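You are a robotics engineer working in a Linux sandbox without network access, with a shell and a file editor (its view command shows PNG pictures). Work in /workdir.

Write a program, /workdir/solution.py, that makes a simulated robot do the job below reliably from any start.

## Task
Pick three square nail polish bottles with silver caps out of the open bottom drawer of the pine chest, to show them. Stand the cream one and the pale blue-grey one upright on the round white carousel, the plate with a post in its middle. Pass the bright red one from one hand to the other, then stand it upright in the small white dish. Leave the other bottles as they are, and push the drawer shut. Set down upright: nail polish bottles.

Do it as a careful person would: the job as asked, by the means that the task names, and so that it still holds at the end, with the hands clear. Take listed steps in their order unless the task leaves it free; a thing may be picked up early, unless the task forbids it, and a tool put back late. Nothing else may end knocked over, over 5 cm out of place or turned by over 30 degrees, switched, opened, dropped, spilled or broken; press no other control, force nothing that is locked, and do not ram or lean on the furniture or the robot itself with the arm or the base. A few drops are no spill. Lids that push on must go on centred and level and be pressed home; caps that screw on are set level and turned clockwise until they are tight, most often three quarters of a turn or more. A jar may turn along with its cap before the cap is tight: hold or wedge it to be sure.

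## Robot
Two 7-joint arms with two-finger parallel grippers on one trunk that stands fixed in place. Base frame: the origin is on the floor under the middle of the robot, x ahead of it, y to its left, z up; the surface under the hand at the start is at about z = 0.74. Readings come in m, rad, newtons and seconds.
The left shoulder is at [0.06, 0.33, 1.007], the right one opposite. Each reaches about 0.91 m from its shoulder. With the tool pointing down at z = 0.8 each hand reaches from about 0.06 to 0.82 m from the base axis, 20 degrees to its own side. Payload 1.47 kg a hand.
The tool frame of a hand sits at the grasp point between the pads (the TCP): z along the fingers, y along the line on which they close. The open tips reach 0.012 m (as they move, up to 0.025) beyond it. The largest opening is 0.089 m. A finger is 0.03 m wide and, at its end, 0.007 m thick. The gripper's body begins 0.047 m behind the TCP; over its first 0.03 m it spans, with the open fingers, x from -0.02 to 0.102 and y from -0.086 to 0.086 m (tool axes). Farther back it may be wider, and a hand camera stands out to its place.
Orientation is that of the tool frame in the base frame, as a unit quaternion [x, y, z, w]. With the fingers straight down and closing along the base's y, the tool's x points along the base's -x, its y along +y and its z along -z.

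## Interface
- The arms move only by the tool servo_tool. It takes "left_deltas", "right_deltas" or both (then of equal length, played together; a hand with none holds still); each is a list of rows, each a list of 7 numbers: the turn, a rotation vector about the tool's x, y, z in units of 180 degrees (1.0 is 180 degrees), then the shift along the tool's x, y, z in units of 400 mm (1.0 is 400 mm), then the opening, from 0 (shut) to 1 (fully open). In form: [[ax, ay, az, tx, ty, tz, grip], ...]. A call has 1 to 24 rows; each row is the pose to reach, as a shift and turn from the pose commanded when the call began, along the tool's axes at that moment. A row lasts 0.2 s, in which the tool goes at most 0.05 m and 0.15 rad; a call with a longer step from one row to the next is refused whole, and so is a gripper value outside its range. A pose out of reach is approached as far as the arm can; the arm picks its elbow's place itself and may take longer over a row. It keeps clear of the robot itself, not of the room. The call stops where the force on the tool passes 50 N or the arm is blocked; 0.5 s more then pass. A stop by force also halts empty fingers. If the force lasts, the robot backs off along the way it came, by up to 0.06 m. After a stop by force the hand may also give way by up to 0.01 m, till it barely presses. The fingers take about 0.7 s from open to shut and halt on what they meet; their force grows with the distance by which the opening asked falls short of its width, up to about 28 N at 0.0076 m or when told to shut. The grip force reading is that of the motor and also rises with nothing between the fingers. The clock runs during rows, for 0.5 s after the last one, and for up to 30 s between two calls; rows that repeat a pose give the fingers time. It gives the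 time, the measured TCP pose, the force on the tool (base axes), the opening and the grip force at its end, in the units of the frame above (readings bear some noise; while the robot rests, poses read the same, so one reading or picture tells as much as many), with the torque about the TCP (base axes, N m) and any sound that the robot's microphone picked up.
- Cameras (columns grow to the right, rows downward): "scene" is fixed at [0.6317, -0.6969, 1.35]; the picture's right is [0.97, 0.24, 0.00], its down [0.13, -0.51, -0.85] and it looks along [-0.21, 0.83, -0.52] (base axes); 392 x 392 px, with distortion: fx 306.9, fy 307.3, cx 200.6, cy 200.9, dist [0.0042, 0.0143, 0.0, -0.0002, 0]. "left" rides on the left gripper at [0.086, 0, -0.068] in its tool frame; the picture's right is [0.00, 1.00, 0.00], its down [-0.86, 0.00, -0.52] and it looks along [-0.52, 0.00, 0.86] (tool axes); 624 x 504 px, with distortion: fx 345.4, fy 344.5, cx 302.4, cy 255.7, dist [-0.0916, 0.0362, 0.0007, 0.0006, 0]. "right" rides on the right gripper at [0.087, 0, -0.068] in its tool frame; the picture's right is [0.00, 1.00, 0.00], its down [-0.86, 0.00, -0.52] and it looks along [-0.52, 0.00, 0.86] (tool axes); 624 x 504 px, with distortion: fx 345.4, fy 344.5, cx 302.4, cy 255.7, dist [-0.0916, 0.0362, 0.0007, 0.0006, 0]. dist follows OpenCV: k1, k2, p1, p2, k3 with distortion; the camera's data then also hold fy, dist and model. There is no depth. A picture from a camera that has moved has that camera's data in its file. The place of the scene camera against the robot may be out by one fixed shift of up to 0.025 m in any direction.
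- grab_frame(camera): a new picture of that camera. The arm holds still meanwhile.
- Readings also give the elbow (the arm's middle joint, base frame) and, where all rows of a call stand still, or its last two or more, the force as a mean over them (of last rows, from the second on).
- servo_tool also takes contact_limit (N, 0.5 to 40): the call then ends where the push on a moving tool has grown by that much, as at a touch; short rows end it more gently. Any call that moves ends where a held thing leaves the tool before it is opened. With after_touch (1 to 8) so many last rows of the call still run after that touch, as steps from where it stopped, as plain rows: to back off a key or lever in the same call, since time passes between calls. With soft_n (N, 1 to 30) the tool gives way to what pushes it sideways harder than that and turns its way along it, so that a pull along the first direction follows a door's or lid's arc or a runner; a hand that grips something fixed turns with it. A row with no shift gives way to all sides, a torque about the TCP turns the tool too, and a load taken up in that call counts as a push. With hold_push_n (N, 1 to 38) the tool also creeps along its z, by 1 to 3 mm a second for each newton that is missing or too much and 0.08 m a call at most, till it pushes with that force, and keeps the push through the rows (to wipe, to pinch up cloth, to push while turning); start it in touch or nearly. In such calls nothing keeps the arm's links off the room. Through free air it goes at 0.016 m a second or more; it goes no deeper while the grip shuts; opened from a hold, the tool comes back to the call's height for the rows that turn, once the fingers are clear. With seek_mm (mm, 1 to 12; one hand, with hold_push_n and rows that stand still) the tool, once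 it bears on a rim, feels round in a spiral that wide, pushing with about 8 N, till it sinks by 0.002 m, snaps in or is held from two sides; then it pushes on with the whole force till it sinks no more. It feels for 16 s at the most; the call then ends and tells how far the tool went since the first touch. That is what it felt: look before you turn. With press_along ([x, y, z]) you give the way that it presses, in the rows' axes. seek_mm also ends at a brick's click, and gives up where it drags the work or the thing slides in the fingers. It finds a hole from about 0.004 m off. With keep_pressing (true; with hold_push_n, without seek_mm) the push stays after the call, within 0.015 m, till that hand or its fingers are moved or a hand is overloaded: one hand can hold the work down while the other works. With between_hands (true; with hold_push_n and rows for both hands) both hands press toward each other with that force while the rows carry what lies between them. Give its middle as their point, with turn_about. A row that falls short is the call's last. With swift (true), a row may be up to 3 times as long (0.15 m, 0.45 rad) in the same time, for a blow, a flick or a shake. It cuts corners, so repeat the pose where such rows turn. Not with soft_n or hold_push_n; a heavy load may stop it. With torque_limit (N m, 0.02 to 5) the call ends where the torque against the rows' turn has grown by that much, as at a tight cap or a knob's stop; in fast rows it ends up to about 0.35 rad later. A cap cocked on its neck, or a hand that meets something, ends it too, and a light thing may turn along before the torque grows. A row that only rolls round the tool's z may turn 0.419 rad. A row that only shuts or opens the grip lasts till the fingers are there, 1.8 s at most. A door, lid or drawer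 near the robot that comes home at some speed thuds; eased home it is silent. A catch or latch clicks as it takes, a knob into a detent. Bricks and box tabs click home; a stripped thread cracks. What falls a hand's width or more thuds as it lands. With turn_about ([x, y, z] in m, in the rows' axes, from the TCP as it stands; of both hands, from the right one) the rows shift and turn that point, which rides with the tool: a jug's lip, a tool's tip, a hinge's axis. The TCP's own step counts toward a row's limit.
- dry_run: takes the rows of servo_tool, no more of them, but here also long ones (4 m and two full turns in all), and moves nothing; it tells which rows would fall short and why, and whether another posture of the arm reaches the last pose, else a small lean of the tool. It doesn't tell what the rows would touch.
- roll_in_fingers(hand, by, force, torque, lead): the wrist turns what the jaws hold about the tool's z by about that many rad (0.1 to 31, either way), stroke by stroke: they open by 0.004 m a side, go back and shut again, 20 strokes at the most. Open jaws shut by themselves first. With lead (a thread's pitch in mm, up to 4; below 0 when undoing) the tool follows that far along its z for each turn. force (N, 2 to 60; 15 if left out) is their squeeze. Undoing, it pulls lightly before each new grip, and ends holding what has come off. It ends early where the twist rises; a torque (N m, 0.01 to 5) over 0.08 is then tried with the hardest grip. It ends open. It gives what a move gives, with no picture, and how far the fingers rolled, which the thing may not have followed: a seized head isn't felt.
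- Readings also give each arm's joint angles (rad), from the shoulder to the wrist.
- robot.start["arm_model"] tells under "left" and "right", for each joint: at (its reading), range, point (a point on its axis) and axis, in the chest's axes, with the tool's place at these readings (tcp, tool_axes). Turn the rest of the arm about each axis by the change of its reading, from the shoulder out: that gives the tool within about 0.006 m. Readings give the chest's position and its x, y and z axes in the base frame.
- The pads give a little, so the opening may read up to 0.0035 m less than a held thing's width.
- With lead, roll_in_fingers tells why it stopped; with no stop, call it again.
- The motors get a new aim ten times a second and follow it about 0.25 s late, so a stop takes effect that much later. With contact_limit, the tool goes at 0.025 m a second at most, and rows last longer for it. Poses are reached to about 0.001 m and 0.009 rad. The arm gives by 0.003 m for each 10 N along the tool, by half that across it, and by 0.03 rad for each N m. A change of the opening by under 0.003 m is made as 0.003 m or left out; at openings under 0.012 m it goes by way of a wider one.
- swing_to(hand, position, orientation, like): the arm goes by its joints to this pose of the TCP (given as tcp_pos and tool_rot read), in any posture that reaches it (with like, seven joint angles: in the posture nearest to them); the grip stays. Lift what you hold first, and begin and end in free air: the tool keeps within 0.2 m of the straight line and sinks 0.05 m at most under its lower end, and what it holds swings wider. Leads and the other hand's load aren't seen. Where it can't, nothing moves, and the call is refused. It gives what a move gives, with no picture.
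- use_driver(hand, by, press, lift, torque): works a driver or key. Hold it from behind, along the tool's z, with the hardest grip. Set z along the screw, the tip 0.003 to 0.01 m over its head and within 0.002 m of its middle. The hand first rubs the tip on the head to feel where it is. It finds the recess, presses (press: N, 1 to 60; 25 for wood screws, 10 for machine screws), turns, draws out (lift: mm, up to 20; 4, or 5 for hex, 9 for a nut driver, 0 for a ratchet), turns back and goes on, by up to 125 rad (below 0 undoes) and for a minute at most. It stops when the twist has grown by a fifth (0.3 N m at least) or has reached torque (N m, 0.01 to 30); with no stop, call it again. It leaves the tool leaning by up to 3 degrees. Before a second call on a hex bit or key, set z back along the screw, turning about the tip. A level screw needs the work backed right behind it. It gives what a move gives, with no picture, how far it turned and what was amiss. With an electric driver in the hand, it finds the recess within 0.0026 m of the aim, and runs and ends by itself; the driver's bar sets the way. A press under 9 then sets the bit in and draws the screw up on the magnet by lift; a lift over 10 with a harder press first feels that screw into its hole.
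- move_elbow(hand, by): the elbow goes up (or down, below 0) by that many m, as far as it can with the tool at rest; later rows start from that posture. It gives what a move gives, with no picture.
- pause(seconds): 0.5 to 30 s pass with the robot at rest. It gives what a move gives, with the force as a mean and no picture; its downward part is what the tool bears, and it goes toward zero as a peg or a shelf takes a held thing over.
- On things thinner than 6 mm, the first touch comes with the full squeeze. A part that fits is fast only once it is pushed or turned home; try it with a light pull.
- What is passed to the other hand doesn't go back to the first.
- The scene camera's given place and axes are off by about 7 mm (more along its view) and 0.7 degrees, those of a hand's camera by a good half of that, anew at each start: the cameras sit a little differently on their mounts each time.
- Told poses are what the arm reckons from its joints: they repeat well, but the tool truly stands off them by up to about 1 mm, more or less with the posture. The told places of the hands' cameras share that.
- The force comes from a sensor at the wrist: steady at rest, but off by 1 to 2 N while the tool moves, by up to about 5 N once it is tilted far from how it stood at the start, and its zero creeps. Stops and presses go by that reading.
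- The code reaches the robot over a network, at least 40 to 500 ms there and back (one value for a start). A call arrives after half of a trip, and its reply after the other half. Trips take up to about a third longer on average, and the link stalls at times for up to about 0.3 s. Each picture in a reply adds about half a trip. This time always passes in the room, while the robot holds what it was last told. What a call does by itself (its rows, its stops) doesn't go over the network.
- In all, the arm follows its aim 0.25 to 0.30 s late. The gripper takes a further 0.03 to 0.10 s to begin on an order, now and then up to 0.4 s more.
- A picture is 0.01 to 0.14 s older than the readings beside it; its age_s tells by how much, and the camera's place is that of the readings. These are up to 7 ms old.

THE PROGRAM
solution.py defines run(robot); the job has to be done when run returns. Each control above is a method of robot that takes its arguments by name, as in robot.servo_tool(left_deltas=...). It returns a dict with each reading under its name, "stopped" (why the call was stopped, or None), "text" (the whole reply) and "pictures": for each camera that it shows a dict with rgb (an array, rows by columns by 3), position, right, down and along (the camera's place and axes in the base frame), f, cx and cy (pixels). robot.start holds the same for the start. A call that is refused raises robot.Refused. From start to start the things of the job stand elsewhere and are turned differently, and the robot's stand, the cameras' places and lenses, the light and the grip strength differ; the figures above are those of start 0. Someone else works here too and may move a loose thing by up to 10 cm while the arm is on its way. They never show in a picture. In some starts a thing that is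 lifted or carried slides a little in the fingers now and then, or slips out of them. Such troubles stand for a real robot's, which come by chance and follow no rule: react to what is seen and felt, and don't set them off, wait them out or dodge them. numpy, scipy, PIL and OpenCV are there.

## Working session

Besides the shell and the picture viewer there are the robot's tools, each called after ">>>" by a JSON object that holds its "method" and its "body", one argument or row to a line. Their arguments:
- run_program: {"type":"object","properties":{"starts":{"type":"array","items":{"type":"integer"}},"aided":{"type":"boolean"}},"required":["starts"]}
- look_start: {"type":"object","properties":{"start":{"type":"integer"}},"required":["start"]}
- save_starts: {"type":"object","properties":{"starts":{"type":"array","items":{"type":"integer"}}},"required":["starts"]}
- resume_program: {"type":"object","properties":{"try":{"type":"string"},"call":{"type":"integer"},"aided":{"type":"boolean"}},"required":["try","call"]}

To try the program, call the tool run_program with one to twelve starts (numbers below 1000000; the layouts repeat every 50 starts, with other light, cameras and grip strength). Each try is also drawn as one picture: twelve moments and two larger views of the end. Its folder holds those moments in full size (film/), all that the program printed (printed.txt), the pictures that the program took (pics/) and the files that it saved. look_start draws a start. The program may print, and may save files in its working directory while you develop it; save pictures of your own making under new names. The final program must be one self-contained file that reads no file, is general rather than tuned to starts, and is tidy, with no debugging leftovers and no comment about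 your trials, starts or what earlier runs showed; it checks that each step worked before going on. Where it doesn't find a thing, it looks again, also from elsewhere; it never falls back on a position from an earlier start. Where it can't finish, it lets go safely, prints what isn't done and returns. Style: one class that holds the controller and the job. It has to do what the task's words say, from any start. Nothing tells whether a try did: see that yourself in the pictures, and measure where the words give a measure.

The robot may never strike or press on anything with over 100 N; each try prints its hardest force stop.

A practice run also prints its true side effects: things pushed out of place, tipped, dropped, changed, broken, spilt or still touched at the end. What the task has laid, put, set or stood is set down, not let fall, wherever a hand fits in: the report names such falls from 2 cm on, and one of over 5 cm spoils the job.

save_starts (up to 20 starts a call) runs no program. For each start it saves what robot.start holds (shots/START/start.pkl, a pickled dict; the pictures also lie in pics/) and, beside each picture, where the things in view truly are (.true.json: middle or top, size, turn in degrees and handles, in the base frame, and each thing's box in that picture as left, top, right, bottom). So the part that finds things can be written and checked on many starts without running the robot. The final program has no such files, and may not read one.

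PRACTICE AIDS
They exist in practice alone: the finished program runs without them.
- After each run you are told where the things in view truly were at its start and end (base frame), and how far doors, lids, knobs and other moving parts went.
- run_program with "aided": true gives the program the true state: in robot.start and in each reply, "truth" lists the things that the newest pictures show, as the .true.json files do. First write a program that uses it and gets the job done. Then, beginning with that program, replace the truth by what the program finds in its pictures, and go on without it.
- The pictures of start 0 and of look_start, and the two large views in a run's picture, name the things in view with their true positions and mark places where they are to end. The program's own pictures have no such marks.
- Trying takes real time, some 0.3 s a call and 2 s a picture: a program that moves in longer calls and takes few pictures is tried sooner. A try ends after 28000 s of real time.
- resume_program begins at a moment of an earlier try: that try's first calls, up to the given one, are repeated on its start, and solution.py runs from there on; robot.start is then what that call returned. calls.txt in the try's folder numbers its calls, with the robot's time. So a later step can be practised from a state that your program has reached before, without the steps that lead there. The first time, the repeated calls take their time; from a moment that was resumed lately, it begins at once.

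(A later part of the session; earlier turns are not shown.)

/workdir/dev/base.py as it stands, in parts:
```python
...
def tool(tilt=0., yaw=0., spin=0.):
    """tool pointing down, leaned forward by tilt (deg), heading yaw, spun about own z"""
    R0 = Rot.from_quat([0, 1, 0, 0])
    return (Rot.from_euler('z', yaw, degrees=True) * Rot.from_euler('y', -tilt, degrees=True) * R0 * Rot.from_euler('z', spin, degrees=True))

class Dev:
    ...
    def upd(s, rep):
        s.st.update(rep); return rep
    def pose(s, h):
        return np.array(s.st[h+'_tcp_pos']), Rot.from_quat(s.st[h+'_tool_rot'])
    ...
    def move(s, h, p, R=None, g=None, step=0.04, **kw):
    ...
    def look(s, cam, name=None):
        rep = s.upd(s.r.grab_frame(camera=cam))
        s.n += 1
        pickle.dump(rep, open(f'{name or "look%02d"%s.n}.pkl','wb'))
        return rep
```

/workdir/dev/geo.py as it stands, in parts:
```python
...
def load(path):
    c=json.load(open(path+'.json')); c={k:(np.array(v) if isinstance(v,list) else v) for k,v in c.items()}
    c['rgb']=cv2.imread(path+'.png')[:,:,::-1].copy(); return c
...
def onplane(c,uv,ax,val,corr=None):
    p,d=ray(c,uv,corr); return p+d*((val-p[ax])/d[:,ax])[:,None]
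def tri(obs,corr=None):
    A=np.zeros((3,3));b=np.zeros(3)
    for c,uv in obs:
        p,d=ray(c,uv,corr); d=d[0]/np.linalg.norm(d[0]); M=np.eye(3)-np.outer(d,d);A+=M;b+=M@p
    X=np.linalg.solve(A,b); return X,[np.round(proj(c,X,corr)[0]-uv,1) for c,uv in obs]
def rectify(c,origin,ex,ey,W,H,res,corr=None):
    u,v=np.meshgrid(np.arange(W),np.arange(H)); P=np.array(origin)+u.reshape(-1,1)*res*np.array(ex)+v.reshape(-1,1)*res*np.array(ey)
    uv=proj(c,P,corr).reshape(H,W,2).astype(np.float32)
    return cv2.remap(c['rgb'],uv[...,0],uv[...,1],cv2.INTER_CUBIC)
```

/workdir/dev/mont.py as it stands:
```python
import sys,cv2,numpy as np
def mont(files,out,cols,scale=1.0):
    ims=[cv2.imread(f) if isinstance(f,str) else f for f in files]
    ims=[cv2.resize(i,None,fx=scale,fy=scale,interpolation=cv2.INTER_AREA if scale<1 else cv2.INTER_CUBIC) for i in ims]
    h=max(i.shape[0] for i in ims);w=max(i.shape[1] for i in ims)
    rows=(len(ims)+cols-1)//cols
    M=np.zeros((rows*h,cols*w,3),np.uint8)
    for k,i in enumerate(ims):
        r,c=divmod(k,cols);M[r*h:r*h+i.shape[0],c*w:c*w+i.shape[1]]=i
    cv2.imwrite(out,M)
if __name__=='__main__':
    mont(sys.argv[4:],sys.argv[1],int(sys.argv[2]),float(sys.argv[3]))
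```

View /tmp/m1.png

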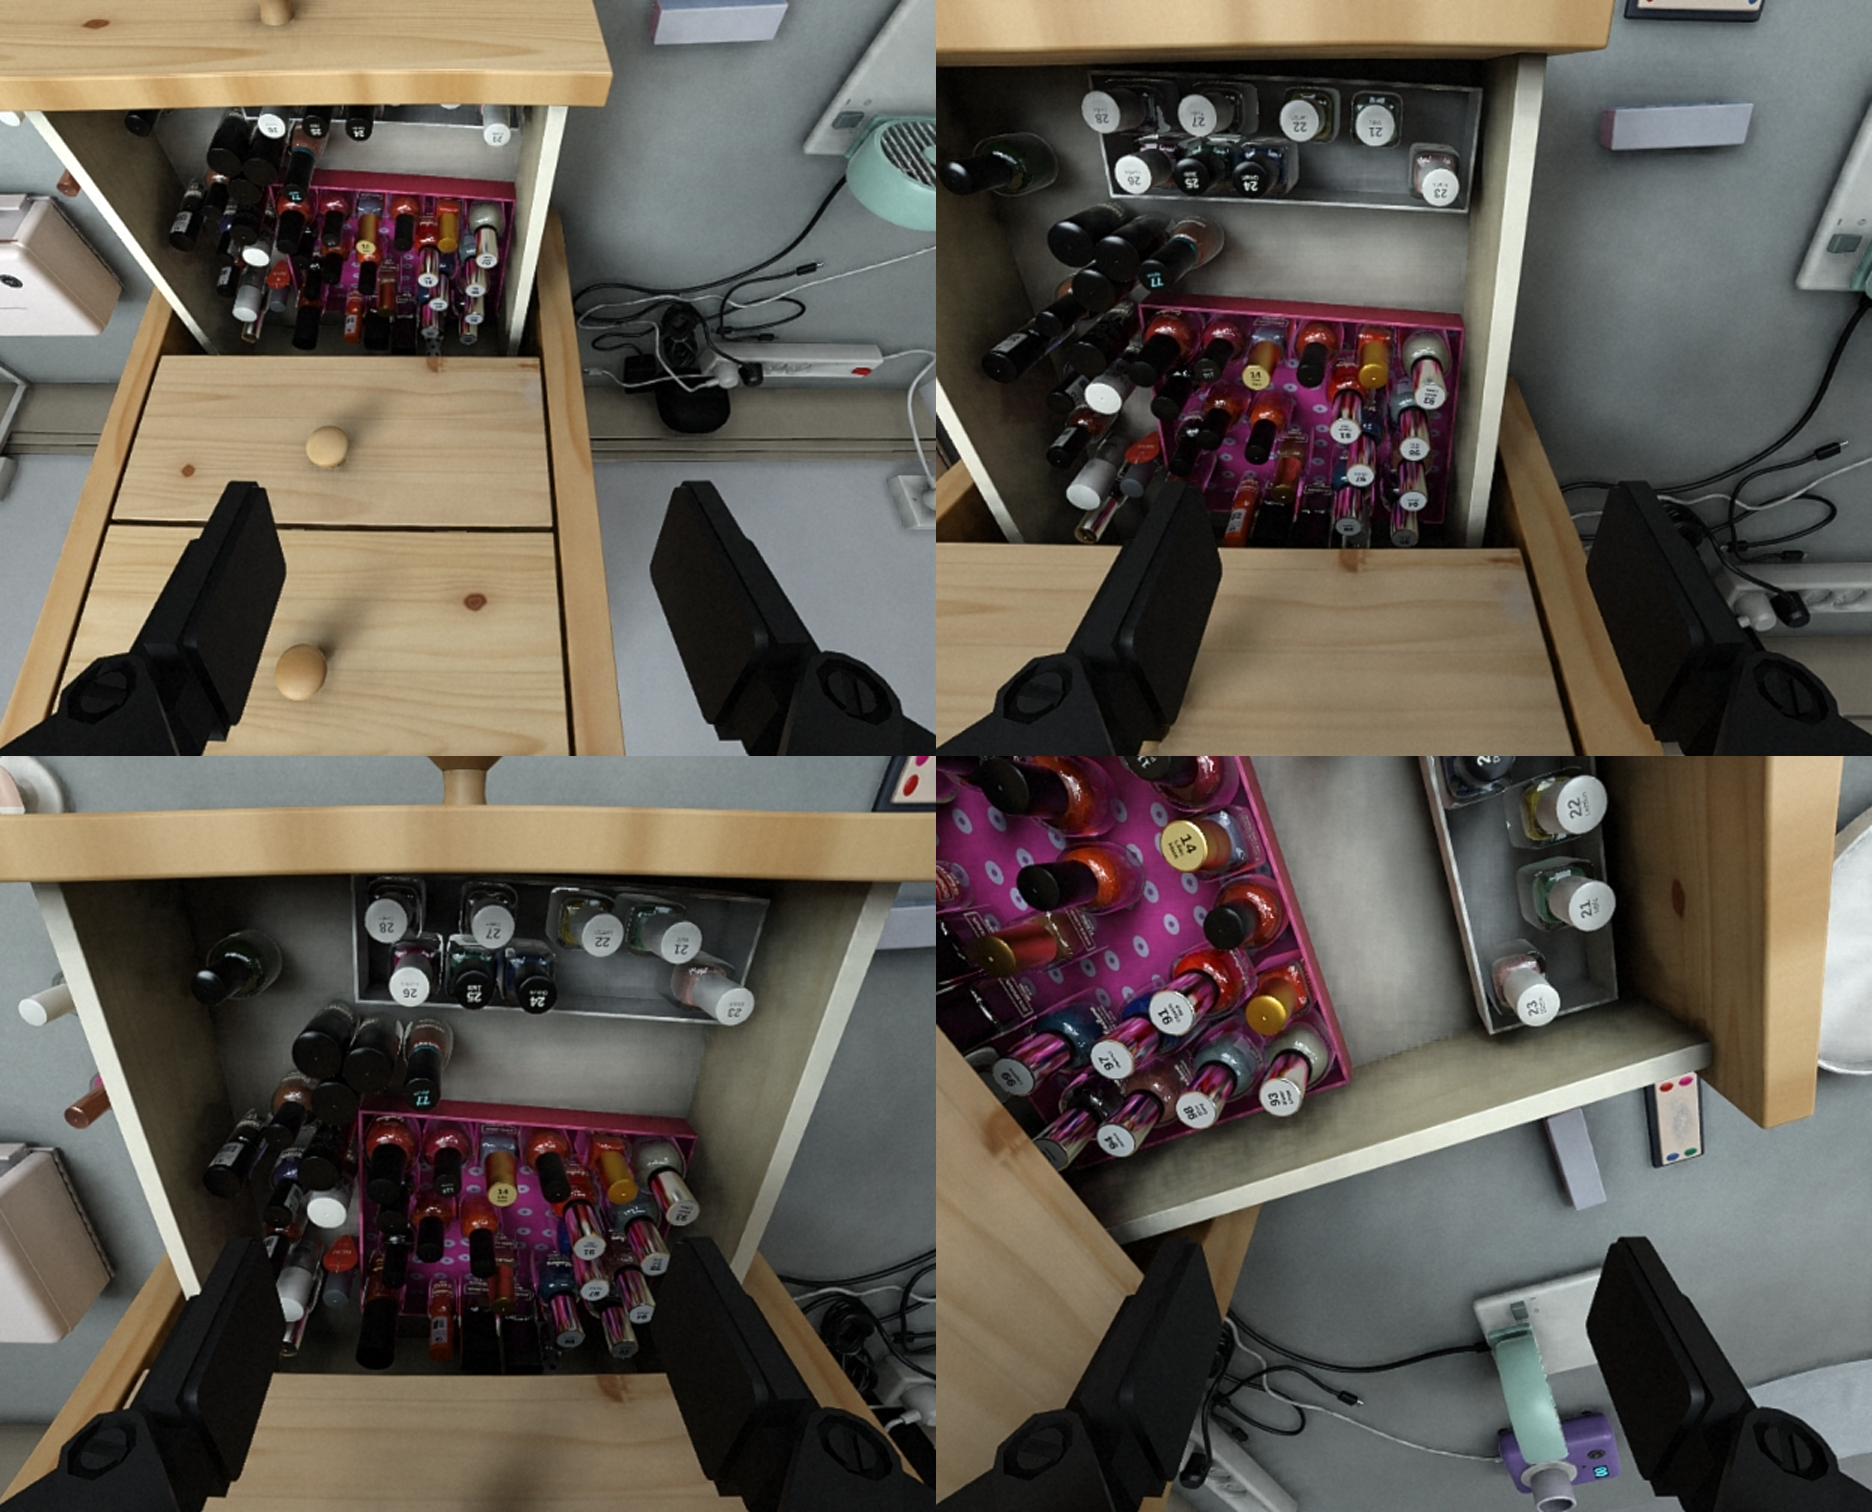

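```bash
cd /workdir; cat > /tmp/a.py <<'E'
import sys; sys.path.insert(0,'/workdir/dev')
from geo import *
C={n:load(f'/workdir/runs/003_start2/pics/{n:03d}_left') for n in (0,3,6,9,12,15,18,21)}
x=np.load('/tmp/corr2.npy')
off={6:(0,0),9:(936,0),15:(0,756),21:(936,756)}
def m(n,u,v): return (C[n],((u-off[n][0])/1.5-.17,(v-off[n][1])/1.5-.17))
F={'wall outer front':[m(9,1546,55),m(15,898,883),m(21,1712,1066)],
'wall inner front':[m(9,1521,55),m(15,868,881),m(21,1707,1043)],
'panel top rear left':[m(6,606,105),m(9,1607,47),m(21,1763,1128)],
'panel top front left':[m(6,612,72),m(21,1815,1115),(C[3],(1006-624,192)),(C[0],(298,346))],
'mid drawer bl':[m(6,541,357),m(9,1519,549),(C[3],(985-624,379))],
'mid knob':[m(6,327,443),(C[3],(832-624,438))],
'panel bottom left':[(C[3],(988-624,153)),(C[0],(297,270))],
'panel bottom right':[(C[3],(719-624,153)),(C[0],(68,270))],
'tray front left':[m(6,515,199),m(9,1464,331),m(15,698,1136),m(21,1349,1085)],
}
for k,o in F.items(): 
    X,e=tri(o,x); print(k,np.round(X,4),e)
print('top knob',onplane(C[6],[[301/1.5,671/1.5]],1,0.002,x))
print('gap',onplane(C[6],[[110/1.5,523/1.5],[553/1.5,528/1.5],[165/1.5,355/1.5],[541/1.5,357/1.5]],0,0.788,x))
print('right wall',onplane(C[15],[[32/1.5,(882-756)/1.5],[62/1.5,(882-756)/1.5]],2,0.91,x))
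import pickle
for s in range(6):
    st=pickle.load(open(f'shots/{s}/start.pkl','rb'))
    for h in('left','right'):
        c=st['pictures'][h]; R=Rot.from_quat(st[h+'_tool_rot'])
        print(s,h,c['f'],c['fy'],c['cx'],c['cy'],c['dist'],c['rgb'].shape,np.round(R.inv().apply(c['position']-np.array(st[h+'_tcp_pos'])),4),np.round(R.inv().apply(c['along']),3))
E
python3 /tmp/a.py
cat > dev/e2.py <<'E'
def run(robot):
    d = Dev(robot)
    # left hand hangs, right camera looks at it level from the right
    d.move('left',[0.40,0.22,1.10],tool())
    d.move('right',[0.38,-0.08,1.15],tool(59,90,0))
    d.move('right',[0.40,-0.0,1.25],tool(59,90,0))
    d.look('right'); d.look('scene')
    d.move('left',[0.40,0.22,1.10],tool(0,0,0),g=0.3); d.move('left',[0.40,0.22,1.10],tool(0,0,0),g=0.3)
    d.look('right'); d.look('left')
    d.move('left',[0.40,0.22,1.10],tool(0,0,90),g=0.3)
    d.look('right')
    d.move('left',[0.40,0.22,1.10],tool(0,0,90),g=1);d.move('left',[0.40,0.22,1.10],tool(0,0,90),g=1)
    d.look('right')
    d.move('left',[0.40,0.22,1.10],tool(0,0,0),g=0.);d.move('left',[0.40,0.22,1.10],tool(0,0,0),g=0.)
    d.look('left')
    print(d.st['text'])
E
cat dev/base.py dev/e2.py > solution.py
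```

```text
wall outer front [0.5455 0.1615 0.8941] [array([-0.5,  1. ]), array([ 1.7, -1.3]), array([-0.5, -0.3])]
wall inner front [0.5454 0.1525 0.8909] [array([-0.2,  0.6]), array([ 1.6, -0.8]), array([-0.5, -0.7])]
panel top rear left [0.5429 0.1747 0.9223] [array([0.3, 0.5]), array([-0.1, -1.1]), array([-0.7, -0.2])]
panel top front left [0.5262 0.1739 0.9235] [array([1.1, 2.2]), array([-1.5, -1. ]), array([ 1.2, -1.6]), array([-1.4,  0. ])]
mid drawer bl [0.7944 0.1781 0.9179] [array([ 0.2, -0.2]), array([ 0.2, -0.3]), array([-0.3,  0.4])]
mid knob [ 0.7764 -0.0044  1.0132] [array([0.5, 0. ]), array([-0.5, -0. ])]
panel bottom left [0.5264 0.1757 0.779 ] [array([-2.4, -1.4]), array([2.2, 1.2])]
panel bottom right [ 0.5274 -0.1728  0.7745] [array([3.6, 1.1]), array([-3.3, -0.5])]
tray front left [0.6974 0.1505 0.8204] [array([1.3, 1.7]), array([ 0.8, -1.5]), array([-1.2,  0.2]), array([ 0. , -2.1])]
top knob [[0.75615283 0.002      1.17909968]]
gap [[ 0.788      -0.17519778  1.08045815]
 [ 0.788       0.17534146  1.07774431]
 [ 0.788      -0.17317945  0.92279574]
 [ 0.788       0.17691324  0.92238704]]
right wall [[ 0.54531394 -0.14440157  0.91      ]
 [ 0.54550926 -0.13395206  0.91      ]]
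0 left 345.4 344.5 302.4 255.7 [-0.0916  0.0362  0.0007  0.0006  0.    ] (504, 624, 3) [ 0.0855 -0.0008 -0.0672] [-0.515  0.002  0.857]
0 right 345.4 344.5 302.4 255.7 [-0.0916  0.0362  0.0007  0.0006  0.    ] (504, 624, 3) [ 0.0868 -0.0002 -0.0674] [-0.515  0.002  0.857]
1 left 345.4 344.5 302.4 255.7 [-0.0916  0.0362  0.0007  0.0006  0.    ] (504, 624, 3) [ 0.0872  0.0003 -0.0673] [-0.516  0.001  0.856]
1 right 345.4 344.5 302.4 255.7 [-0.0916  0.0362  0.0007  0.0006  0.    ] (504, 624, 3) [ 0.0865  0.0002 -0.0674] [-0.517  0.001  0.856]
2 left 345.4 344.5 302.4 255.7 [-0.0916  0.0362  0.0007  0.0006  0.    ] (504, 624, 3) [ 0.0876  0.0007 -0.0671] [-0.518 -0.     0.855]
2 right 345.4 344.5 302.4 255.7 [-0.0916  0.0362  0.0007  0.0006  0.    ] (504, 624, 3) [ 0.0866  0.0002 -0.0674] [-0.517  0.001  0.856]
3 left 345.4 344.5 302.4 255.7 [-0.0916  0.0362  0.0007  0.0006  0.    ] (504, 624, 3) [ 0.0875 -0.0005 -0.0671] [-0.517 -0.002  0.856]
3 right 345.4 344.5 302.4 255.7 [-0.0916  0.0362  0.0007  0.0006  0.    ] (504, 624, 3) [ 0.0868  0.0002 -0.068 ] [-0.517 -0.001  0.856]
4 left 345.4 344.5 302.4 255.7 [-0.0916  0.0362  0.0007  0.0006  0.    ] (504, 624, 3) [ 0.0871  0.0003 -0.0671] [-0.519  0.001  0.855]
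4 right 345.4 344.5 302.4 255.7 [-0.0916  0.0362  0.0007  0.0006  0.    ] (504, 624, 3) [ 0.0866  0.0001 -0.0677] [-0.519  0.     0.855]
5 left 345.4 344.5 302.4 255.7 [-0.0916  0.0362  0.0007  0.0006  0.    ] (504, 624, 3) [ 0.0873  0.0007 -0.0671] [-0.517 -0.     0.856]
5 right 345.4 344.5 302.4 255.7 [-0.0916  0.0362  0.0007  0.0006  0.    ] (504, 624, 3) [ 0.0864  0.0002 -0.0677] [-0.518  0.     0.855]
```

>>> {"method": "run_program", "body": {
  "starts": [0],
  "aided": true
}}

```text
start 0: the program ran to its end; ended at 24 s after 17 calls; force stops 0; side effects: none; picture: runs/004_start0/film.png
truly, at the start (base frame, m): nail polish bottle middle [0.766, 0.074, 0.827], turned -78.0 degrees; polish carousel top [0.41, 0.15, 0.758], turned -90.0 degrees; nail polish bottle middle [0.802, 0.066, 0.828], turned -84.0 degrees; nail polish bottle middle [0.789, 0.025, 0.828], turned -90.0 degrees; trinket dish middle [0.352, -0.157, 0.752], turned 10.0 degrees; bottom drawer middle [0.743, -0.048, 0.831], slid to 0.253 (shut 0.0, open 0.27); carousel plate middle [0.41, 0.15, 0.767], turned to -0.0 degrees (shut 0.0, open 360.0); brush cap middle [0.617, -0.079, 0.84], turned -94.0 degrees; brush cap middle [0.62, -0.035, 0.84], turned -94.0 degrees; brush cap middle [0.625, 0.044, 0.84], turned -94.0 degrees; brush cap middle [0.645, -0.071, 0.84], turned -94.0 degrees; brush cap middle [0.645, -0.162, 0.836], turned -60.0 degrees; brush cap middle [0.623, 0.011, 0.84], turned -94.0 degrees; brush cap middle [0.646, -0.043, 0.84], turned -94.0 degrees; nail polish bottle middle [0.617, -0.079, 0.826], turned -94.0 degrees; brush cap middle [0.652, 0.075, 0.84], turned -94.0 degrees
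truly, at the end (base frame, m): nail polish bottle middle [0.766, 0.074, 0.827], turned -78.0 degrees; polish carousel top [0.41, 0.15, 0.758], turned -90.0 degrees; nail polish bottle middle [0.802, 0.066, 0.828], turned -84.0 degrees; nail polish bottle middle [0.789, 0.025, 0.828], turned -90.0 degrees; trinket dish middle [0.352, -0.157, 0.752], turned 10.0 degrees; bottom drawer middle [0.743, -0.048, 0.831], slid to 0.253 (shut 0.0, open 0.27); carousel plate middle [0.41, 0.15, 0.767], turned to -0.0 degrees (shut 0.0, open 360.0); brush cap middle [0.625, 0.044, 0.84], turned -94.0 degrees; brush cap middle [0.652, 0.075, 0.84], turned -94.0 degrees; swatch plate middle [0.55, 0.24, 0.745], turned -90.0 degrees; brush cap middle [0.623, 0.011, 0.84], turned -94.0 degrees; nail polish bottle middle [0.652, 0.075, 0.827], turned -94.0 degrees; nail polish bottle middle [0.623, 0.011, 0.827], turned -94.0 degrees; brush cap middle [0.62, -0.035, 0.84], turned -94.0 degrees; buffing block middle [0.63, 0.24, 0.752], turned -86.0 degrees; brush cap middle [0.648, -0.015, 0.84], turned -94.0 degrees
truly, parts that move: bottom drawer slides from 0 (shut) to 270 (open) mm: 253 at the start, 253 to 253 on the way, 253 at the end; carousel plate turns from 0 (shut) to 360 (open) degrees: -0 at the start, -0 to -0 on the way, -0 at the end
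move left [0.4  0.22 1.1 ] err [ 0.   0.3 -0.7] 0.1 None F [0.2, -0.1, 0.0] w 0.0887 pics []
move right [ 0.38 -0.08  1.15] err [-1.  -1.4 -0.2] 5.6 None F [0.7, -2.5, -1.8] w 0.0887 pics []
move right [ 0.4  -0.    1.25] err [ 0.4 -1.1 -0.1] 0.4 None F [1.0, -2.6, -1.9] w 0.0887 pics []
move left [0.4  0.22 1.1 ] err [-0.4  0.7 -0.3] 0.0 None F [0.3, -0.4, -0.1] w 0.0267 pics []
move left [0.4  0.22 1.1 ] err [ 0.1 -0.4  0.9] 0.0 None F [0.0, -0.3, -0.2] w 0.0267 pics []
move left [0.4  0.22 1.1 ] err [ 0.8 -0.9 -1.4] 0.2 None F [0.2, -0.3, 0.1] w 0.0267 pics []
move left [0.4  0.22 1.1 ] err [-0.2  1.3  1.3] 0.2 None F [0.1, 0.2, -0.1] w 0.0883 pics []
move left [0.4  0.22 1.1 ] err [-0.4 -1.4  0. ] 0.2 None F [-0.1, -0.3, 0.2] w 0.0883 pics []
move left [0.4  0.22 1.1 ] err [ 0.2  1.4 -0.3] 0.5 None F [-0.1, 0.0, 0.1] w 0.0 pics []
move left [0.4  0.22 1.1 ] err [-0.2 -0.9 -0.2] 0.3 None F [-0.2, -0.7, 0.0] w 0.0 pics []
taken
```

```bash
cd /workdir/runs/004_start0; ls pics/*.png; cat > /tmp/a.py <<'E'
import sys,glob; sys.path.insert(0,'/workdir/dev')
from geo import *
import mont
fs=sorted(glob.glob('pics/*_right.png'))[1:]
ims=[]
for f in fs:
    c=load(f[:-4])
    im=rectify(c,[0.40+0.15,0.22,1.10+0.30],[-1,0,0],[0,0,-1],600,700,0.0005)[:,:,::-1].copy()
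    im=(255*(im/255.)**0.6).astype(np.uint8)
    for k in range(0,700,100): cv2.line(im,(0,k),(600,k),(0,255,0),1); cv2.putText(im,str(300-k//2),(0,k+12),0,0.4,(0,255,255))
    for k in range(0,600,100): cv2.line(im,(k,0),(k,700),(0,255,0),1); cv2.putText(im,str(k//2-150),(k+2,695),0,0.4,(0,255,255))
    ims.append(im)
mont.mont(ims[1:],'/tmp/m1.png',3)
E
python3 /tmp/a.py
```

```text
pics/000_left.png
pics/000_right.png
pics/000_scene.png
pics/005_right.png
pics/006_scene.png
pics/009_right.png
pics/010_left.png
pics/013_right.png
pics/016_right.png
pics/020_left.png
```

View /tmp/m1.png

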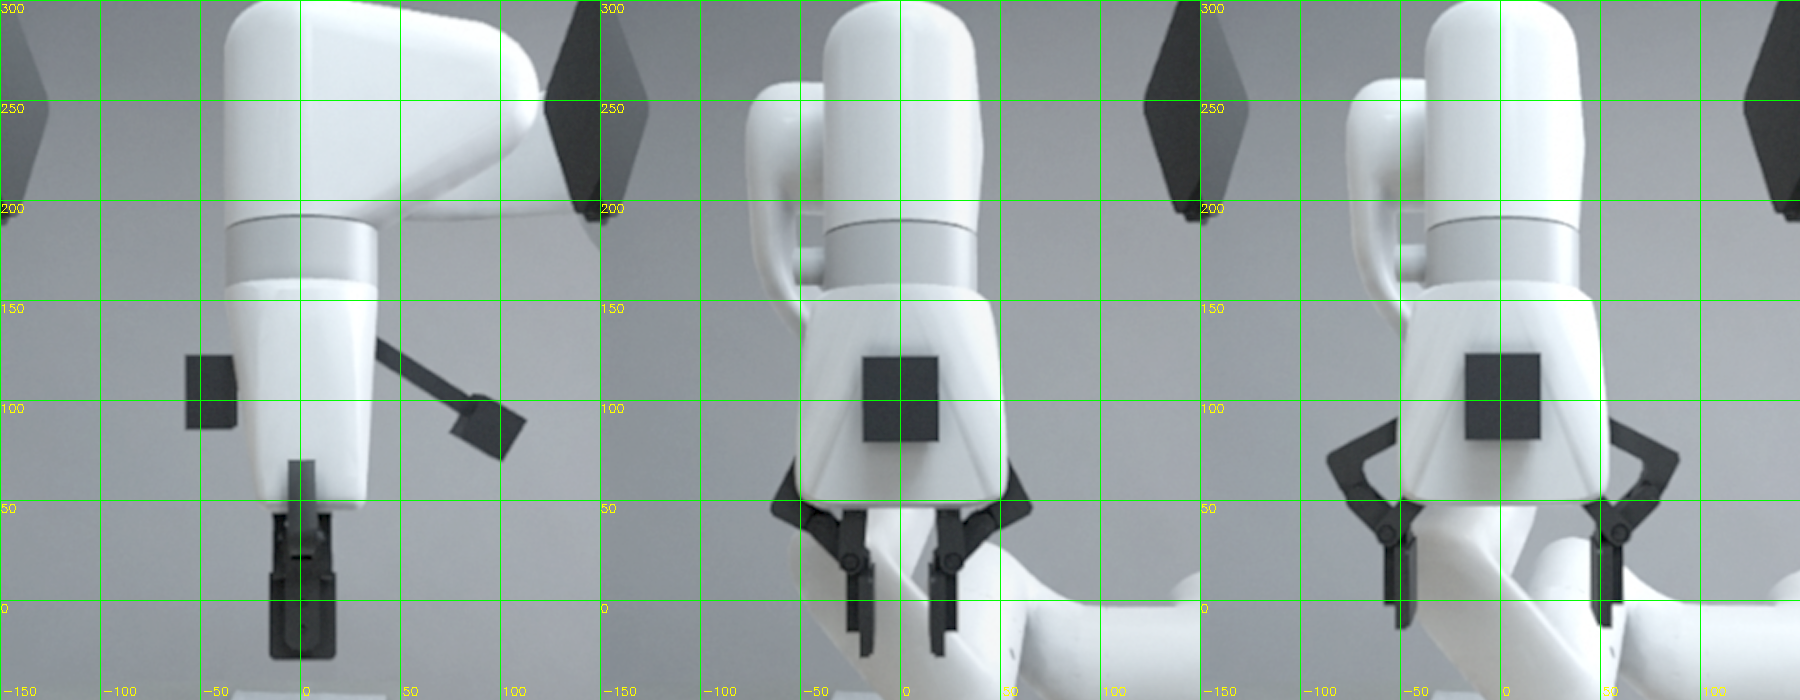

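```bash
cd /workdir/runs/004_start0; cat > /tmp/a.py <<'E'
import sys,glob; sys.path.insert(0,'/workdir/dev')
from geo import *
import mont
ims=[]
for f in ['pics/009_right','pics/013_right']:
    c=load(f)
    im=rectify(c,[0.40+0.07,0.22,1.10+0.07],[-1,0,0],[0,0,-1],840,630,0.001/6)[:,:,::-1].copy()
    im=(255*(im/255.)**0.45).astype(np.uint8)
    for k in range(0,700,60): cv2.line(im,(0,k),(840,k),(0,160,0),1); cv2.putText(im,str(70-k//6),(0,k+12),0,0.4,(0,255,255))
    for k in range(0,840,60): cv2.line(im,(k,0),(k,700),(0,160,0),1); cv2.putText(im,str(k//6-70),(k+2,625),0,0.4,(0,255,255))
    ims.append(im)
for f in ['pics/010_left','pics/020_left']:
    im=cv2.imread(f+'.png'); im=(255*(im/255.)**0.5).astype(np.uint8); ims.append(cv2.resize(im[260:,140:480],None,fx=2.45,fy=2.45,interpolation=cv2.INTER_CUBIC))
mont.mont(ims,'/tmp/m1.png',2)
E
python3 /tmp/a.py; cd /workdir
cat > dev/e3.py <<'E'
def run(robot):
    d = Dev(robot); h='left'
    P,R = d.pose(h)
    def go(p,Rn,g=1,hold=0):
        nonlocal P,R
        dd = R.inv().apply(np.array(p)-P); rv=(R.inv()*Rn).as_rotvec()
        n = int(max(1, np.ceil(np.linalg.norm(dd)/0.03), np.ceil(np.linalg.norm(rv)/0.1)))
        rows=[list(rv*min(k,n)/n/np.pi)+list(dd*min(k,n)/n/0.4)+[g] for k in range(1, n+1+hold)]
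        rep=d.upd(robot.servo_tool(left_deltas=rows)); P,R=np.array(p),Rn
        p1,R1=d.pose(h)
        c=robot.grab_frame(camera=h)['pictures'][h]
        print(np.round(p,3),'err',np.round((p1-P)*1000,1),np.round(np.degrees((R.inv()*R1).as_rotvec()),2),'cam',np.round(R1.inv().apply(c['position']-p1)*1000,1),np.round(R1.inv().apply(c['along']),4),np.round(R.inv().apply(c['position']-P)*1000,1),rep['time_s'])
        return rep
    for k in range(4): rep=go([0.4,0.2,1.05],tool())
    print(rep['text'], [k for k in rep])
    for k in range(3): go([0.4,0.2+0.001*(k+1),1.05],tool())
    for k in range(3): go([0.4,0.2,1.05+0.005*(k+1)],tool())
    go([0.55,0.1,1.05],tool(25)); go([0.55,0.1,1.05],tool(25));go([0.7,0.1,1.0],tool(25),hold=2);go([0.4,0.2,1.05],tool())
    rep=robot.dry_run(left_deltas=[[0,0,0,-0.5,0,0,1],[0,0,0,-1.5,0,0,1]]); print(rep)
    rep=robot.dry_run(left_deltas=[[0,0,0,-0.5,0,0,1]]); print(rep)
    rep=robot.dry_run(left_deltas=[[0,0,0.9,0,0,0,1],[0,0,1.5,0,0,0,1]]); print(rep)
    rep=robot.dry_run(left_deltas=[[0,0,-0.5,0,0,0,1],[0,0,-1.0,0,0,0,1]]); print(rep)
    rep=robot.dry_run(left_deltas=[[0,0,0,0,-0.8,-0.15,1]]); print(rep)
    print(robot.pause(seconds=0.5)['text'])
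E
cat dev/base.py dev/e3.py > solution.py
```

```text
(no output)
```

View /tmp/m1.png

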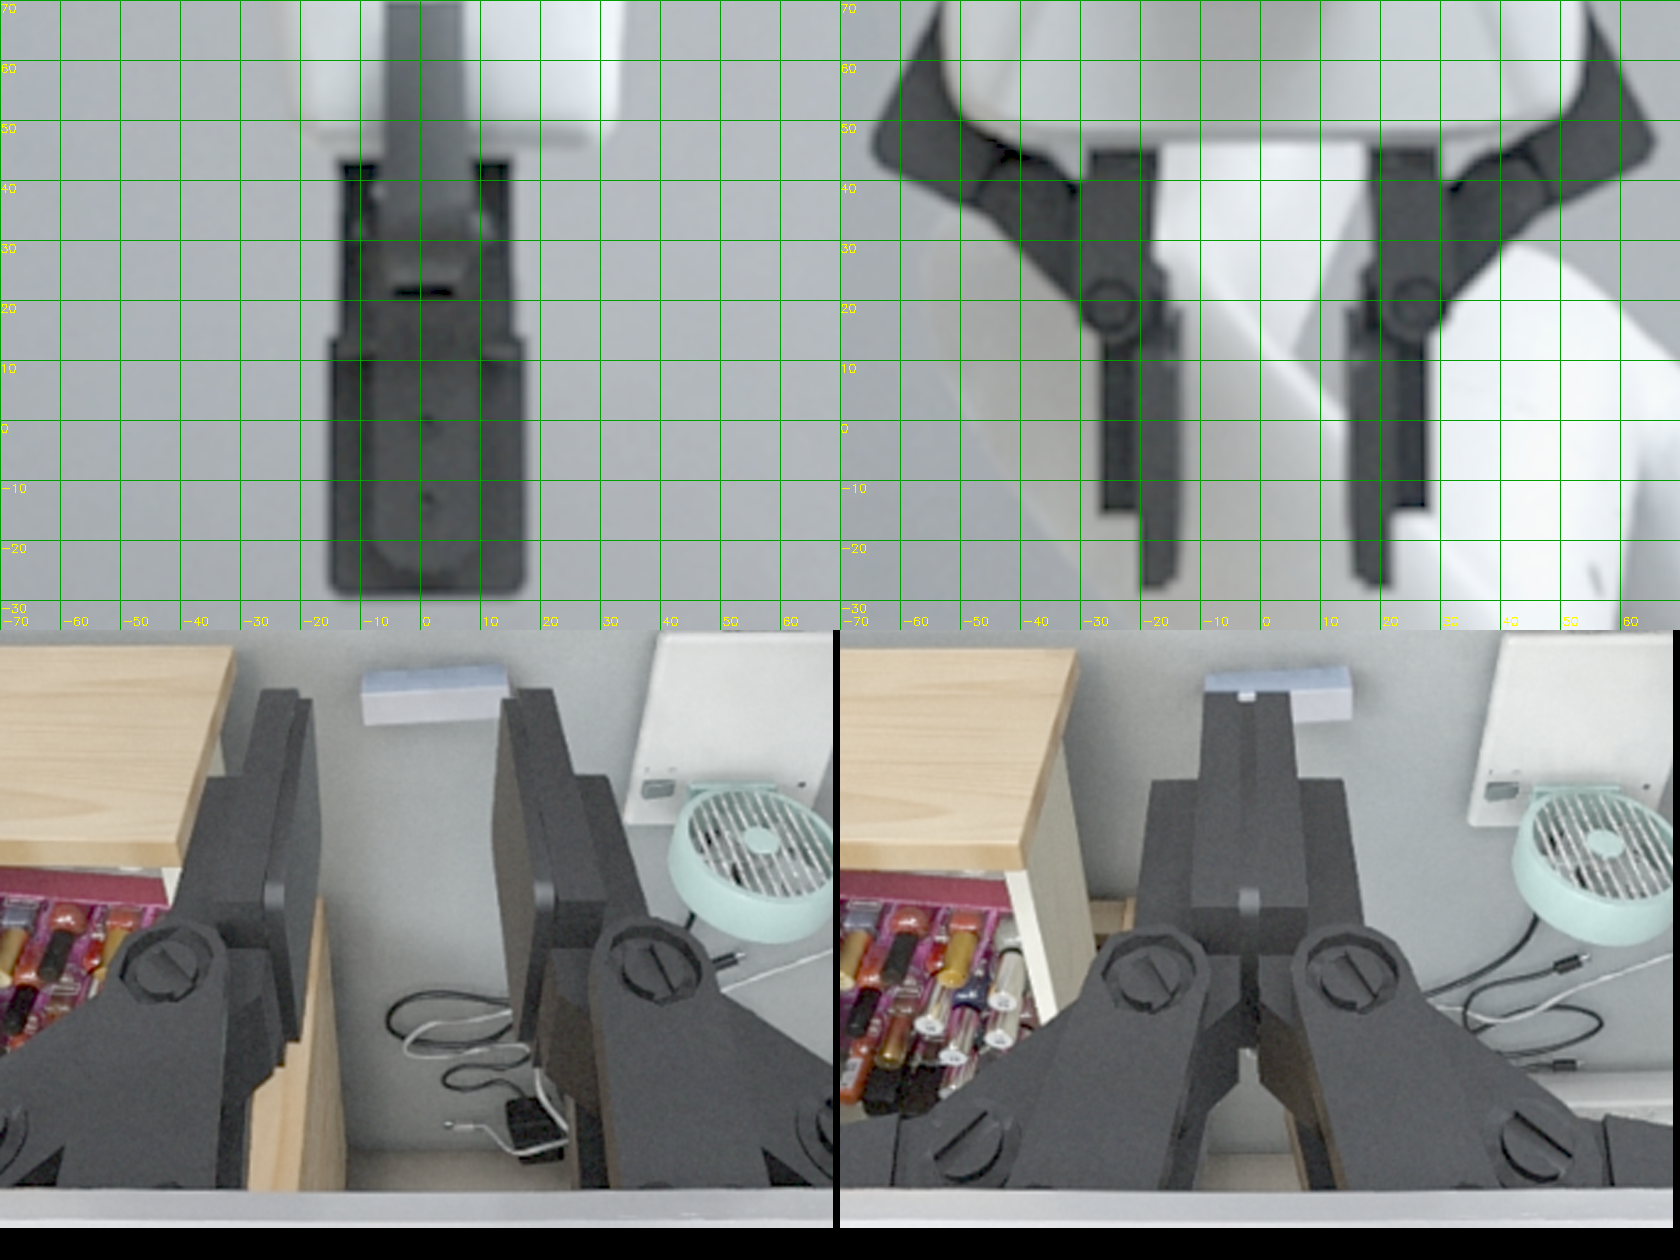

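>>> {"method": "run_program", "body": {
  "starts": [0]
}}

```text
start 0: the program ran to its end; ended at 30 s after 34 calls; force stops 0; side effects: none; picture: runs/005_start0/film.png
truly, at the start (base frame, m): nail polish bottle middle [0.766, 0.074, 0.827], turned -78.0 degrees; polish carousel top [0.41, 0.15, 0.758], turned -90.0 degrees; nail polish bottle middle [0.802, 0.066, 0.828], turned -84.0 degrees; nail polish bottle middle [0.789, 0.025, 0.828], turned -90.0 degrees; trinket dish middle [0.352, -0.157, 0.752], turned 10.0 degrees; bottom drawer middle [0.743, -0.048, 0.831], slid to 0.253 (shut 0.0, open 0.27); carousel plate middle [0.41, 0.15, 0.767], turned to -0.0 degrees (shut 0.0, open 360.0); brush cap middle [0.617, -0.079, 0.84], turned -94.0 degrees; brush cap middle [0.62, -0.035, 0.84], turned -94.0 degrees; brush cap middle [0.625, 0.044, 0.84], turned -94.0 degrees; brush cap middle [0.645, -0.071, 0.84], turned -94.0 degrees; brush cap middle [0.645, -0.162, 0.836], turned -60.0 degrees; brush cap middle [0.623, 0.011, 0.84], turned -94.0 degrees; brush cap middle [0.646, -0.043, 0.84], turned -94.0 degrees; nail polish bottle middle [0.617, -0.079, 0.826], turned -94.0 degrees; brush cap middle [0.652, 0.075, 0.84], turned -94.0 degrees
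truly, at the end (base frame, m): nail polish bottle middle [0.766, 0.074, 0.827], turned -78.0 degrees; polish carousel top [0.41, 0.15, 0.758], turned -90.0 degrees; nail polish bottle middle [0.802, 0.066, 0.828], turned -84.0 degrees; nail polish bottle middle [0.789, 0.025, 0.828], turned -90.0 degrees; trinket dish middle [0.352, -0.157, 0.752], turned 10.0 degrees; bottom drawer middle [0.743, -0.048, 0.831], slid to 0.253 (shut 0.0, open 0.27); carousel plate middle [0.41, 0.15, 0.767], turned to -0.0 degrees (shut 0.0, open 360.0); brush cap middle [0.625, 0.044, 0.84], turned -94.0 degrees; brush cap middle [0.652, 0.075, 0.84], turned -94.0 degrees; swatch plate middle [0.55, 0.24, 0.745], turned -90.0 degrees; brush cap middle [0.623, 0.011, 0.84], turned -94.0 degrees; nail polish bottle middle [0.652, 0.075, 0.827], turned -94.0 degrees; nail polish bottle middle [0.623, 0.011, 0.827], turned -94.0 degrees; brush cap middle [0.617, -0.079, 0.84], turned -94.0 degrees; brush cap middle [0.62, -0.035, 0.84], turned -94.0 degrees; buffing block middle [0.63, 0.24, 0.752], turned -86.0 degrees
truly, parts that move: bottom drawer slides from 0 (shut) to 270 (open) mm: 253 at the start, 253 to 253 on the way, 253 at the end; carousel plate turns from 0 (shut) to 360 (open) degrees: -0 at the start, -0 to -0 on the way, -0 at the end
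11  0.8572] [ 86.4  -0.3 -66.4] 20.0
[0.7 0.1 1. ] err [-0.1  0.3 -0.7] [ 0.   -0.07  0.  ] cam [ 85.9  -0.3 -67.5] [-0.5151  0.0012  0.8571] [ 86.4   0.  -66.8] 23.0
[0.4  0.2  1.05] err [-0.4  0.4 -0.6] [-0.11 -0.11  0.23] cam [ 85.2  -0.5 -68. ] [-0.5126  0.0024  0.8586] [ 85.7   0.1 -67.2] 26.6
{'stopped': None, 'text': 'left hand would fall short: row 2 (row 2: the arm is stretched; short by 0.297 m and 0.0 rad; no clear posture reaches the last pose from here)', 'left hand would fall short': 'row 2 (row 2: the arm is stretched; short by 0.297 m and 0.0 rad; no clear posture reaches the last pose from here)', 'pictures': {}}
{'stopped': None, 'text': 'every row is in reach', 'every row is in reach': '', 'pictures': {}}
{'stopped': None, 'text': "left hand would fall short: row 1, 2 (row 1: the arm would meet the robot's body; short by 0.0 m and 1.239 rad; another posture of the arm reaches the last pose)", 'left hand would fall short': "row 1, 2 (row 1: the arm would meet the robot's body; short by 0.0 m and 1.239 rad; another posture of the arm reaches the last pose)", 'pictures': {}}
{'stopped': None, 'text': 'every row is in reach', 'every row is in reach': '', 'pictures': {}}
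{'stopped': None, 'text': 'left hand would fall short: row 1 (row 1: the arm would meet the other arm; short by 0.074 m and 0.0 rad; no clear posture reaches the last pose from here; it does with the tool turned by [-0.524, 0.0, 0.0] rad about the base axes)', 'left hand would fall short': 'row 1 (row 1: the arm would meet the other arm; short by 0.074 m and 0.0 rad; no clear posture reaches the last pose from here; it does with the tool turned by [-0.524, 0.0, 0.0] rad about the base axes)', 'pictures': {}}
time_s: 30.1
left_tcp_pos: [0.4006, 0.2002, 1.0498]
left_tool_rot: [0.002, 1.0, 0.002, -0.001]
left_ft_force: [0.2, -0.1, 0.3]
left_mean force: [0.14, -0.12, 0.23]
left_torque: [0.01, 0.02, 0.0]
left_width: 0.0887
left_finger_force: 0.0
left_joint angles: [0.679, -0.403, -0.257, 2.185, -0.105, 1.353, -2.681]
left_elbow: [0.015, 0.383, 1.296]
right_tcp_pos: [0.371, -0.1253, 1.1298]
right_tool_rot: [0.0, 1.0, 0.0, 0.0]
right_ft_force: [-0.1, 0.1, 0.2]
right_mean force: [0.02, 0.05, 0.25]
right_torque: [-0.01, -0.01, 0.0]
right_width: 0.0887
right_finger_force: 0.1
right_joint angles: [0.974, -0.356, -0.305, 1.911, -0.105, 1.571, -2.456]
right_elbow: [0.0419, -0.3839, 1.2991]
chest position: [-0.0, -0.0, 1.007]
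chest axes: [[1.0, 0.0, 0.0], [0.0, 1.0, 0.0], [0.0, 0.0, 1.0]]
```

```bash
cd /workdir; grep err runs/005_start0/printed.txt; python3 - <<'E'
import pickle,numpy as np
from scipy.spatial.transform import Rotation as Rot
for s in range(20):
    st=pickle.load(open(f'shots/{s}/start.pkl','rb'))
    o=[]
    for h in('left','right'):
        c=st['pictures'][h]; R=Rot.from_quat(st[h+'_tool_rot'])
        o+= [np.round(R.inv().apply(c['position']-np.array(st[h+'_tcp_pos']))*1000,1)]
    print(s,*o,c['f'],c['cx'],c['cy'],c['dist'][:2],st['pictures']['scene']['f'],st['pictures']['scene']['rgb'].shape)
E
```

```text
[0.4  0.2  1.05] err [0. 0. 0.] [0.   0.11 0.  ] cam [ 85.7   0.  -66.6] [-0.5165  0.0014  0.8564] [ 85.6   0.  -66.8] 1.5
[0.4  0.2  1.05] err [-0.1  0.  -0.3] [0. 0. 0.] cam [ 85.6  -0.2 -67.3] [-0.5152  0.0015  0.8571] [ 85.7  -0.2 -67. ] 3.1
[0.4  0.2  1.05] err [-0.1  0.  -0.3] [0. 0. 0.] cam [ 85.6  -0.2 -67.3] [-0.5152  0.0015  0.8571] [ 85.7  -0.2 -67. ] 4.7
[0.4  0.2  1.05] err [-0.2  0.  -0.3] [0. 0. 0.] cam [ 85.5  -0.2 -67.3] [-0.5152  0.0015  0.8571] [ 85.7  -0.2 -67. ] 6.3
[0.4   0.201 1.05 ] err [-0.4 -0.1 -0.3] [0. 0. 0.] cam [ 85.7  -0.2 -67.3] [-0.515   0.0018  0.8572] [ 86.1  -0.3 -67. ] 7.9
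[0.4   0.202 1.05 ] err [ 0.6  0.3 -0.4] [0. 0. 0.] cam [ 85.9  -0.3 -67.6] [-0.515   0.0018  0.8571] [ 85.3   0.  -67.2] 9.5
[0.4   0.203 1.05 ] err [ 0.3  0.2 -0.3] [0. 0. 0.] cam [ 85.9  -0.6 -67.3] [-0.515   0.0017  0.8572] [ 85.6  -0.4 -67. ] 11.1
[0.4   0.2   1.055] err [-0.2 -0.2 -0.1] [0. 0. 0.] cam [ 85.6  -0.3 -67.2] [-0.5148  0.0017  0.8574] [ 85.8  -0.5 -67.1] 12.6
[0.4  0.2  1.06] err [-0.1  0.   0.4] [0. 0. 0.] cam [ 86.1  -0.3 -67.3] [-0.5151  0.0013  0.8572] [ 86.2  -0.3 -67.7] 14.1
[0.4   0.2   1.065] err [-0.4  0.2  0.4] [0. 0. 0.] cam [ 85.8  -0.3 -67. ] [-0.5151  0.0017  0.8571] [ 86.2  -0.1 -67.4] 15.7
[0.55 0.1  1.05] err [ 0.4 -0.6  0. ] [0.   0.04 0.  ] cam [ 86.6   0.2 -66.6] [-0.5169  0.0012  0.8561] [ 86.2  -0.4 -66.5] 18.4
[0.55 0.1  1.05] err [-0.1 -0.3 -0.3] [ 0.   -0.07  0.  ] cam [ 86.1   0.  -66.8] [-0.515   0.0011  0.8572] [ 86.4  -0.3 -66.4] 20.0
[0.7 0.1 1. ] err [-0.1  0.3 -0.7] [ 0.   -0.07  0.  ] cam [ 85.9  -0.3 -67.5] [-0.5151  0.0012  0.8571] [ 86.4   0.  -66.8] 23.0
[0.4  0.2  1.05] err [-0.4  0.4 -0.6] [-0.11 -0.11  0.23] cam [ 85.2  -0.5 -68. ] [-0.5126  0.0024  0.8586] [ 85.7   0.1 -67.2] 26.6
0 [ 85.5  -0.8 -67.2] [ 86.8  -0.2 -67.4] 345.4 302.4 255.7 [-0.0916  0.0362] 306.9 (392, 392, 3)
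1 [ 87.2   0.3 -67.3] [ 86.5   0.2 -67.4] 345.4 302.4 255.7 [-0.0916  0.0362] 331.8 (392, 392, 3)
2 [ 87.6   0.7 -67.1] [ 86.6   0.2 -67.4] 345.4 302.4 255.7 [-0.0916  0.0362] 522.7 (392, 392, 3)
3 [ 87.5  -0.5 -67.1] [ 86.8   0.2 -68. ] 345.4 302.4 255.7 [-0.0916  0.0362] 312.8 (392, 392, 3)
4 [ 87.1   0.3 -67.1] [ 86.6   0.1 -67.7] 345.4 302.4 255.7 [-0.0916  0.0362] 327.7 (392, 392, 3)
5 [ 87.3   0.7 -67.1] [ 86.4   0.2 -67.7] 345.4 302.4 255.7 [-0.0916  0.0362] 317.1 (392, 392, 3)
6 [ 87.3  -0.1 -67.6] [ 86.6   0.  -67.8] 345.4 302.4 255.7 [-0.0916  0.0362] 341.6 (392, 392, 3)
7 [ 86.2  -1.  -67.2] [ 86.5  -0.  -67.6] 345.4 302.4 255.7 [-0.0916  0.0362] 405.9 (392, 392, 3)
8 [ 85.4  -0.1 -67.4] [ 86.2   0.  -67.6] 345.4 302.4 255.7 [-0.0916  0.0362] 395.9 (392, 392, 3)
9 [ 86.2  -1.2 -66.8] [ 87.   -0.1 -67.6] 345.4 302.4 255.7 [-0.0916  0.0362] 318.3 (392, 392, 3)
10 [ 86.7   0.6 -67.4] [ 86.5  -0.2 -67.9] 345.4 302.4 255.7 [-0.0916  0.0362] 385.1 (392, 392, 3)
11 [ 87.6   0.6 -67.5] [ 86.6   0.3 -67.8] 345.4 302.4 255.7 [-0.0916  0.0362] 324.5 (392, 392, 3)
12 [ 85.8  -0.4 -67.3] [ 86.4   0.  -67.8] 345.4 302.4 255.7 [-0.0916  0.0362] 349.5 (392, 392, 3)
13 [ 86.   -0.4 -67.1] [ 86.7  -0.2 -67.5] 345.4 302.4 255.7 [-0.0916  0.0362] 338.9 (392, 392, 3)
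14 [ 87.3  -0.8 -67. ] [ 86.8   0.3 -67.8] 345.4 302.4 255.7 [-0.0916  0.0362] 529.0 (392, 392, 3)
15 [ 87.3   1.1 -67.3] [ 86.7   0.5 -67.8] 345.4 302.4 255.7 [-0.0916  0.0362] 345.1 (392, 392, 3)
16 [ 87.4   0.2 -67.2] [ 86.5   0.  -68. ] 345.4 302.4 255.7 [-0.0916  0.0362] 346.7 (392, 392, 3)
17 [ 87.3   0.5 -67.3] [ 86.5   0.3 -67.6] 345.4 302.4 255.7 [-0.0916  0.0362] 327.4 (392, 392, 3)
18 [ 85.6  -0.1 -67.3] [ 86.5  -0.3 -67.8] 345.4 302.4 255.7 [-0.0916  0.0362] 324.2 (392, 392, 3)
19 [ 86.8  -1.1 -67.1] [ 86.7  -0.  -67.8] 345.4 302.4 255.7 [-0.0916  0.0362] 354.7 (392, 392, 3)
```

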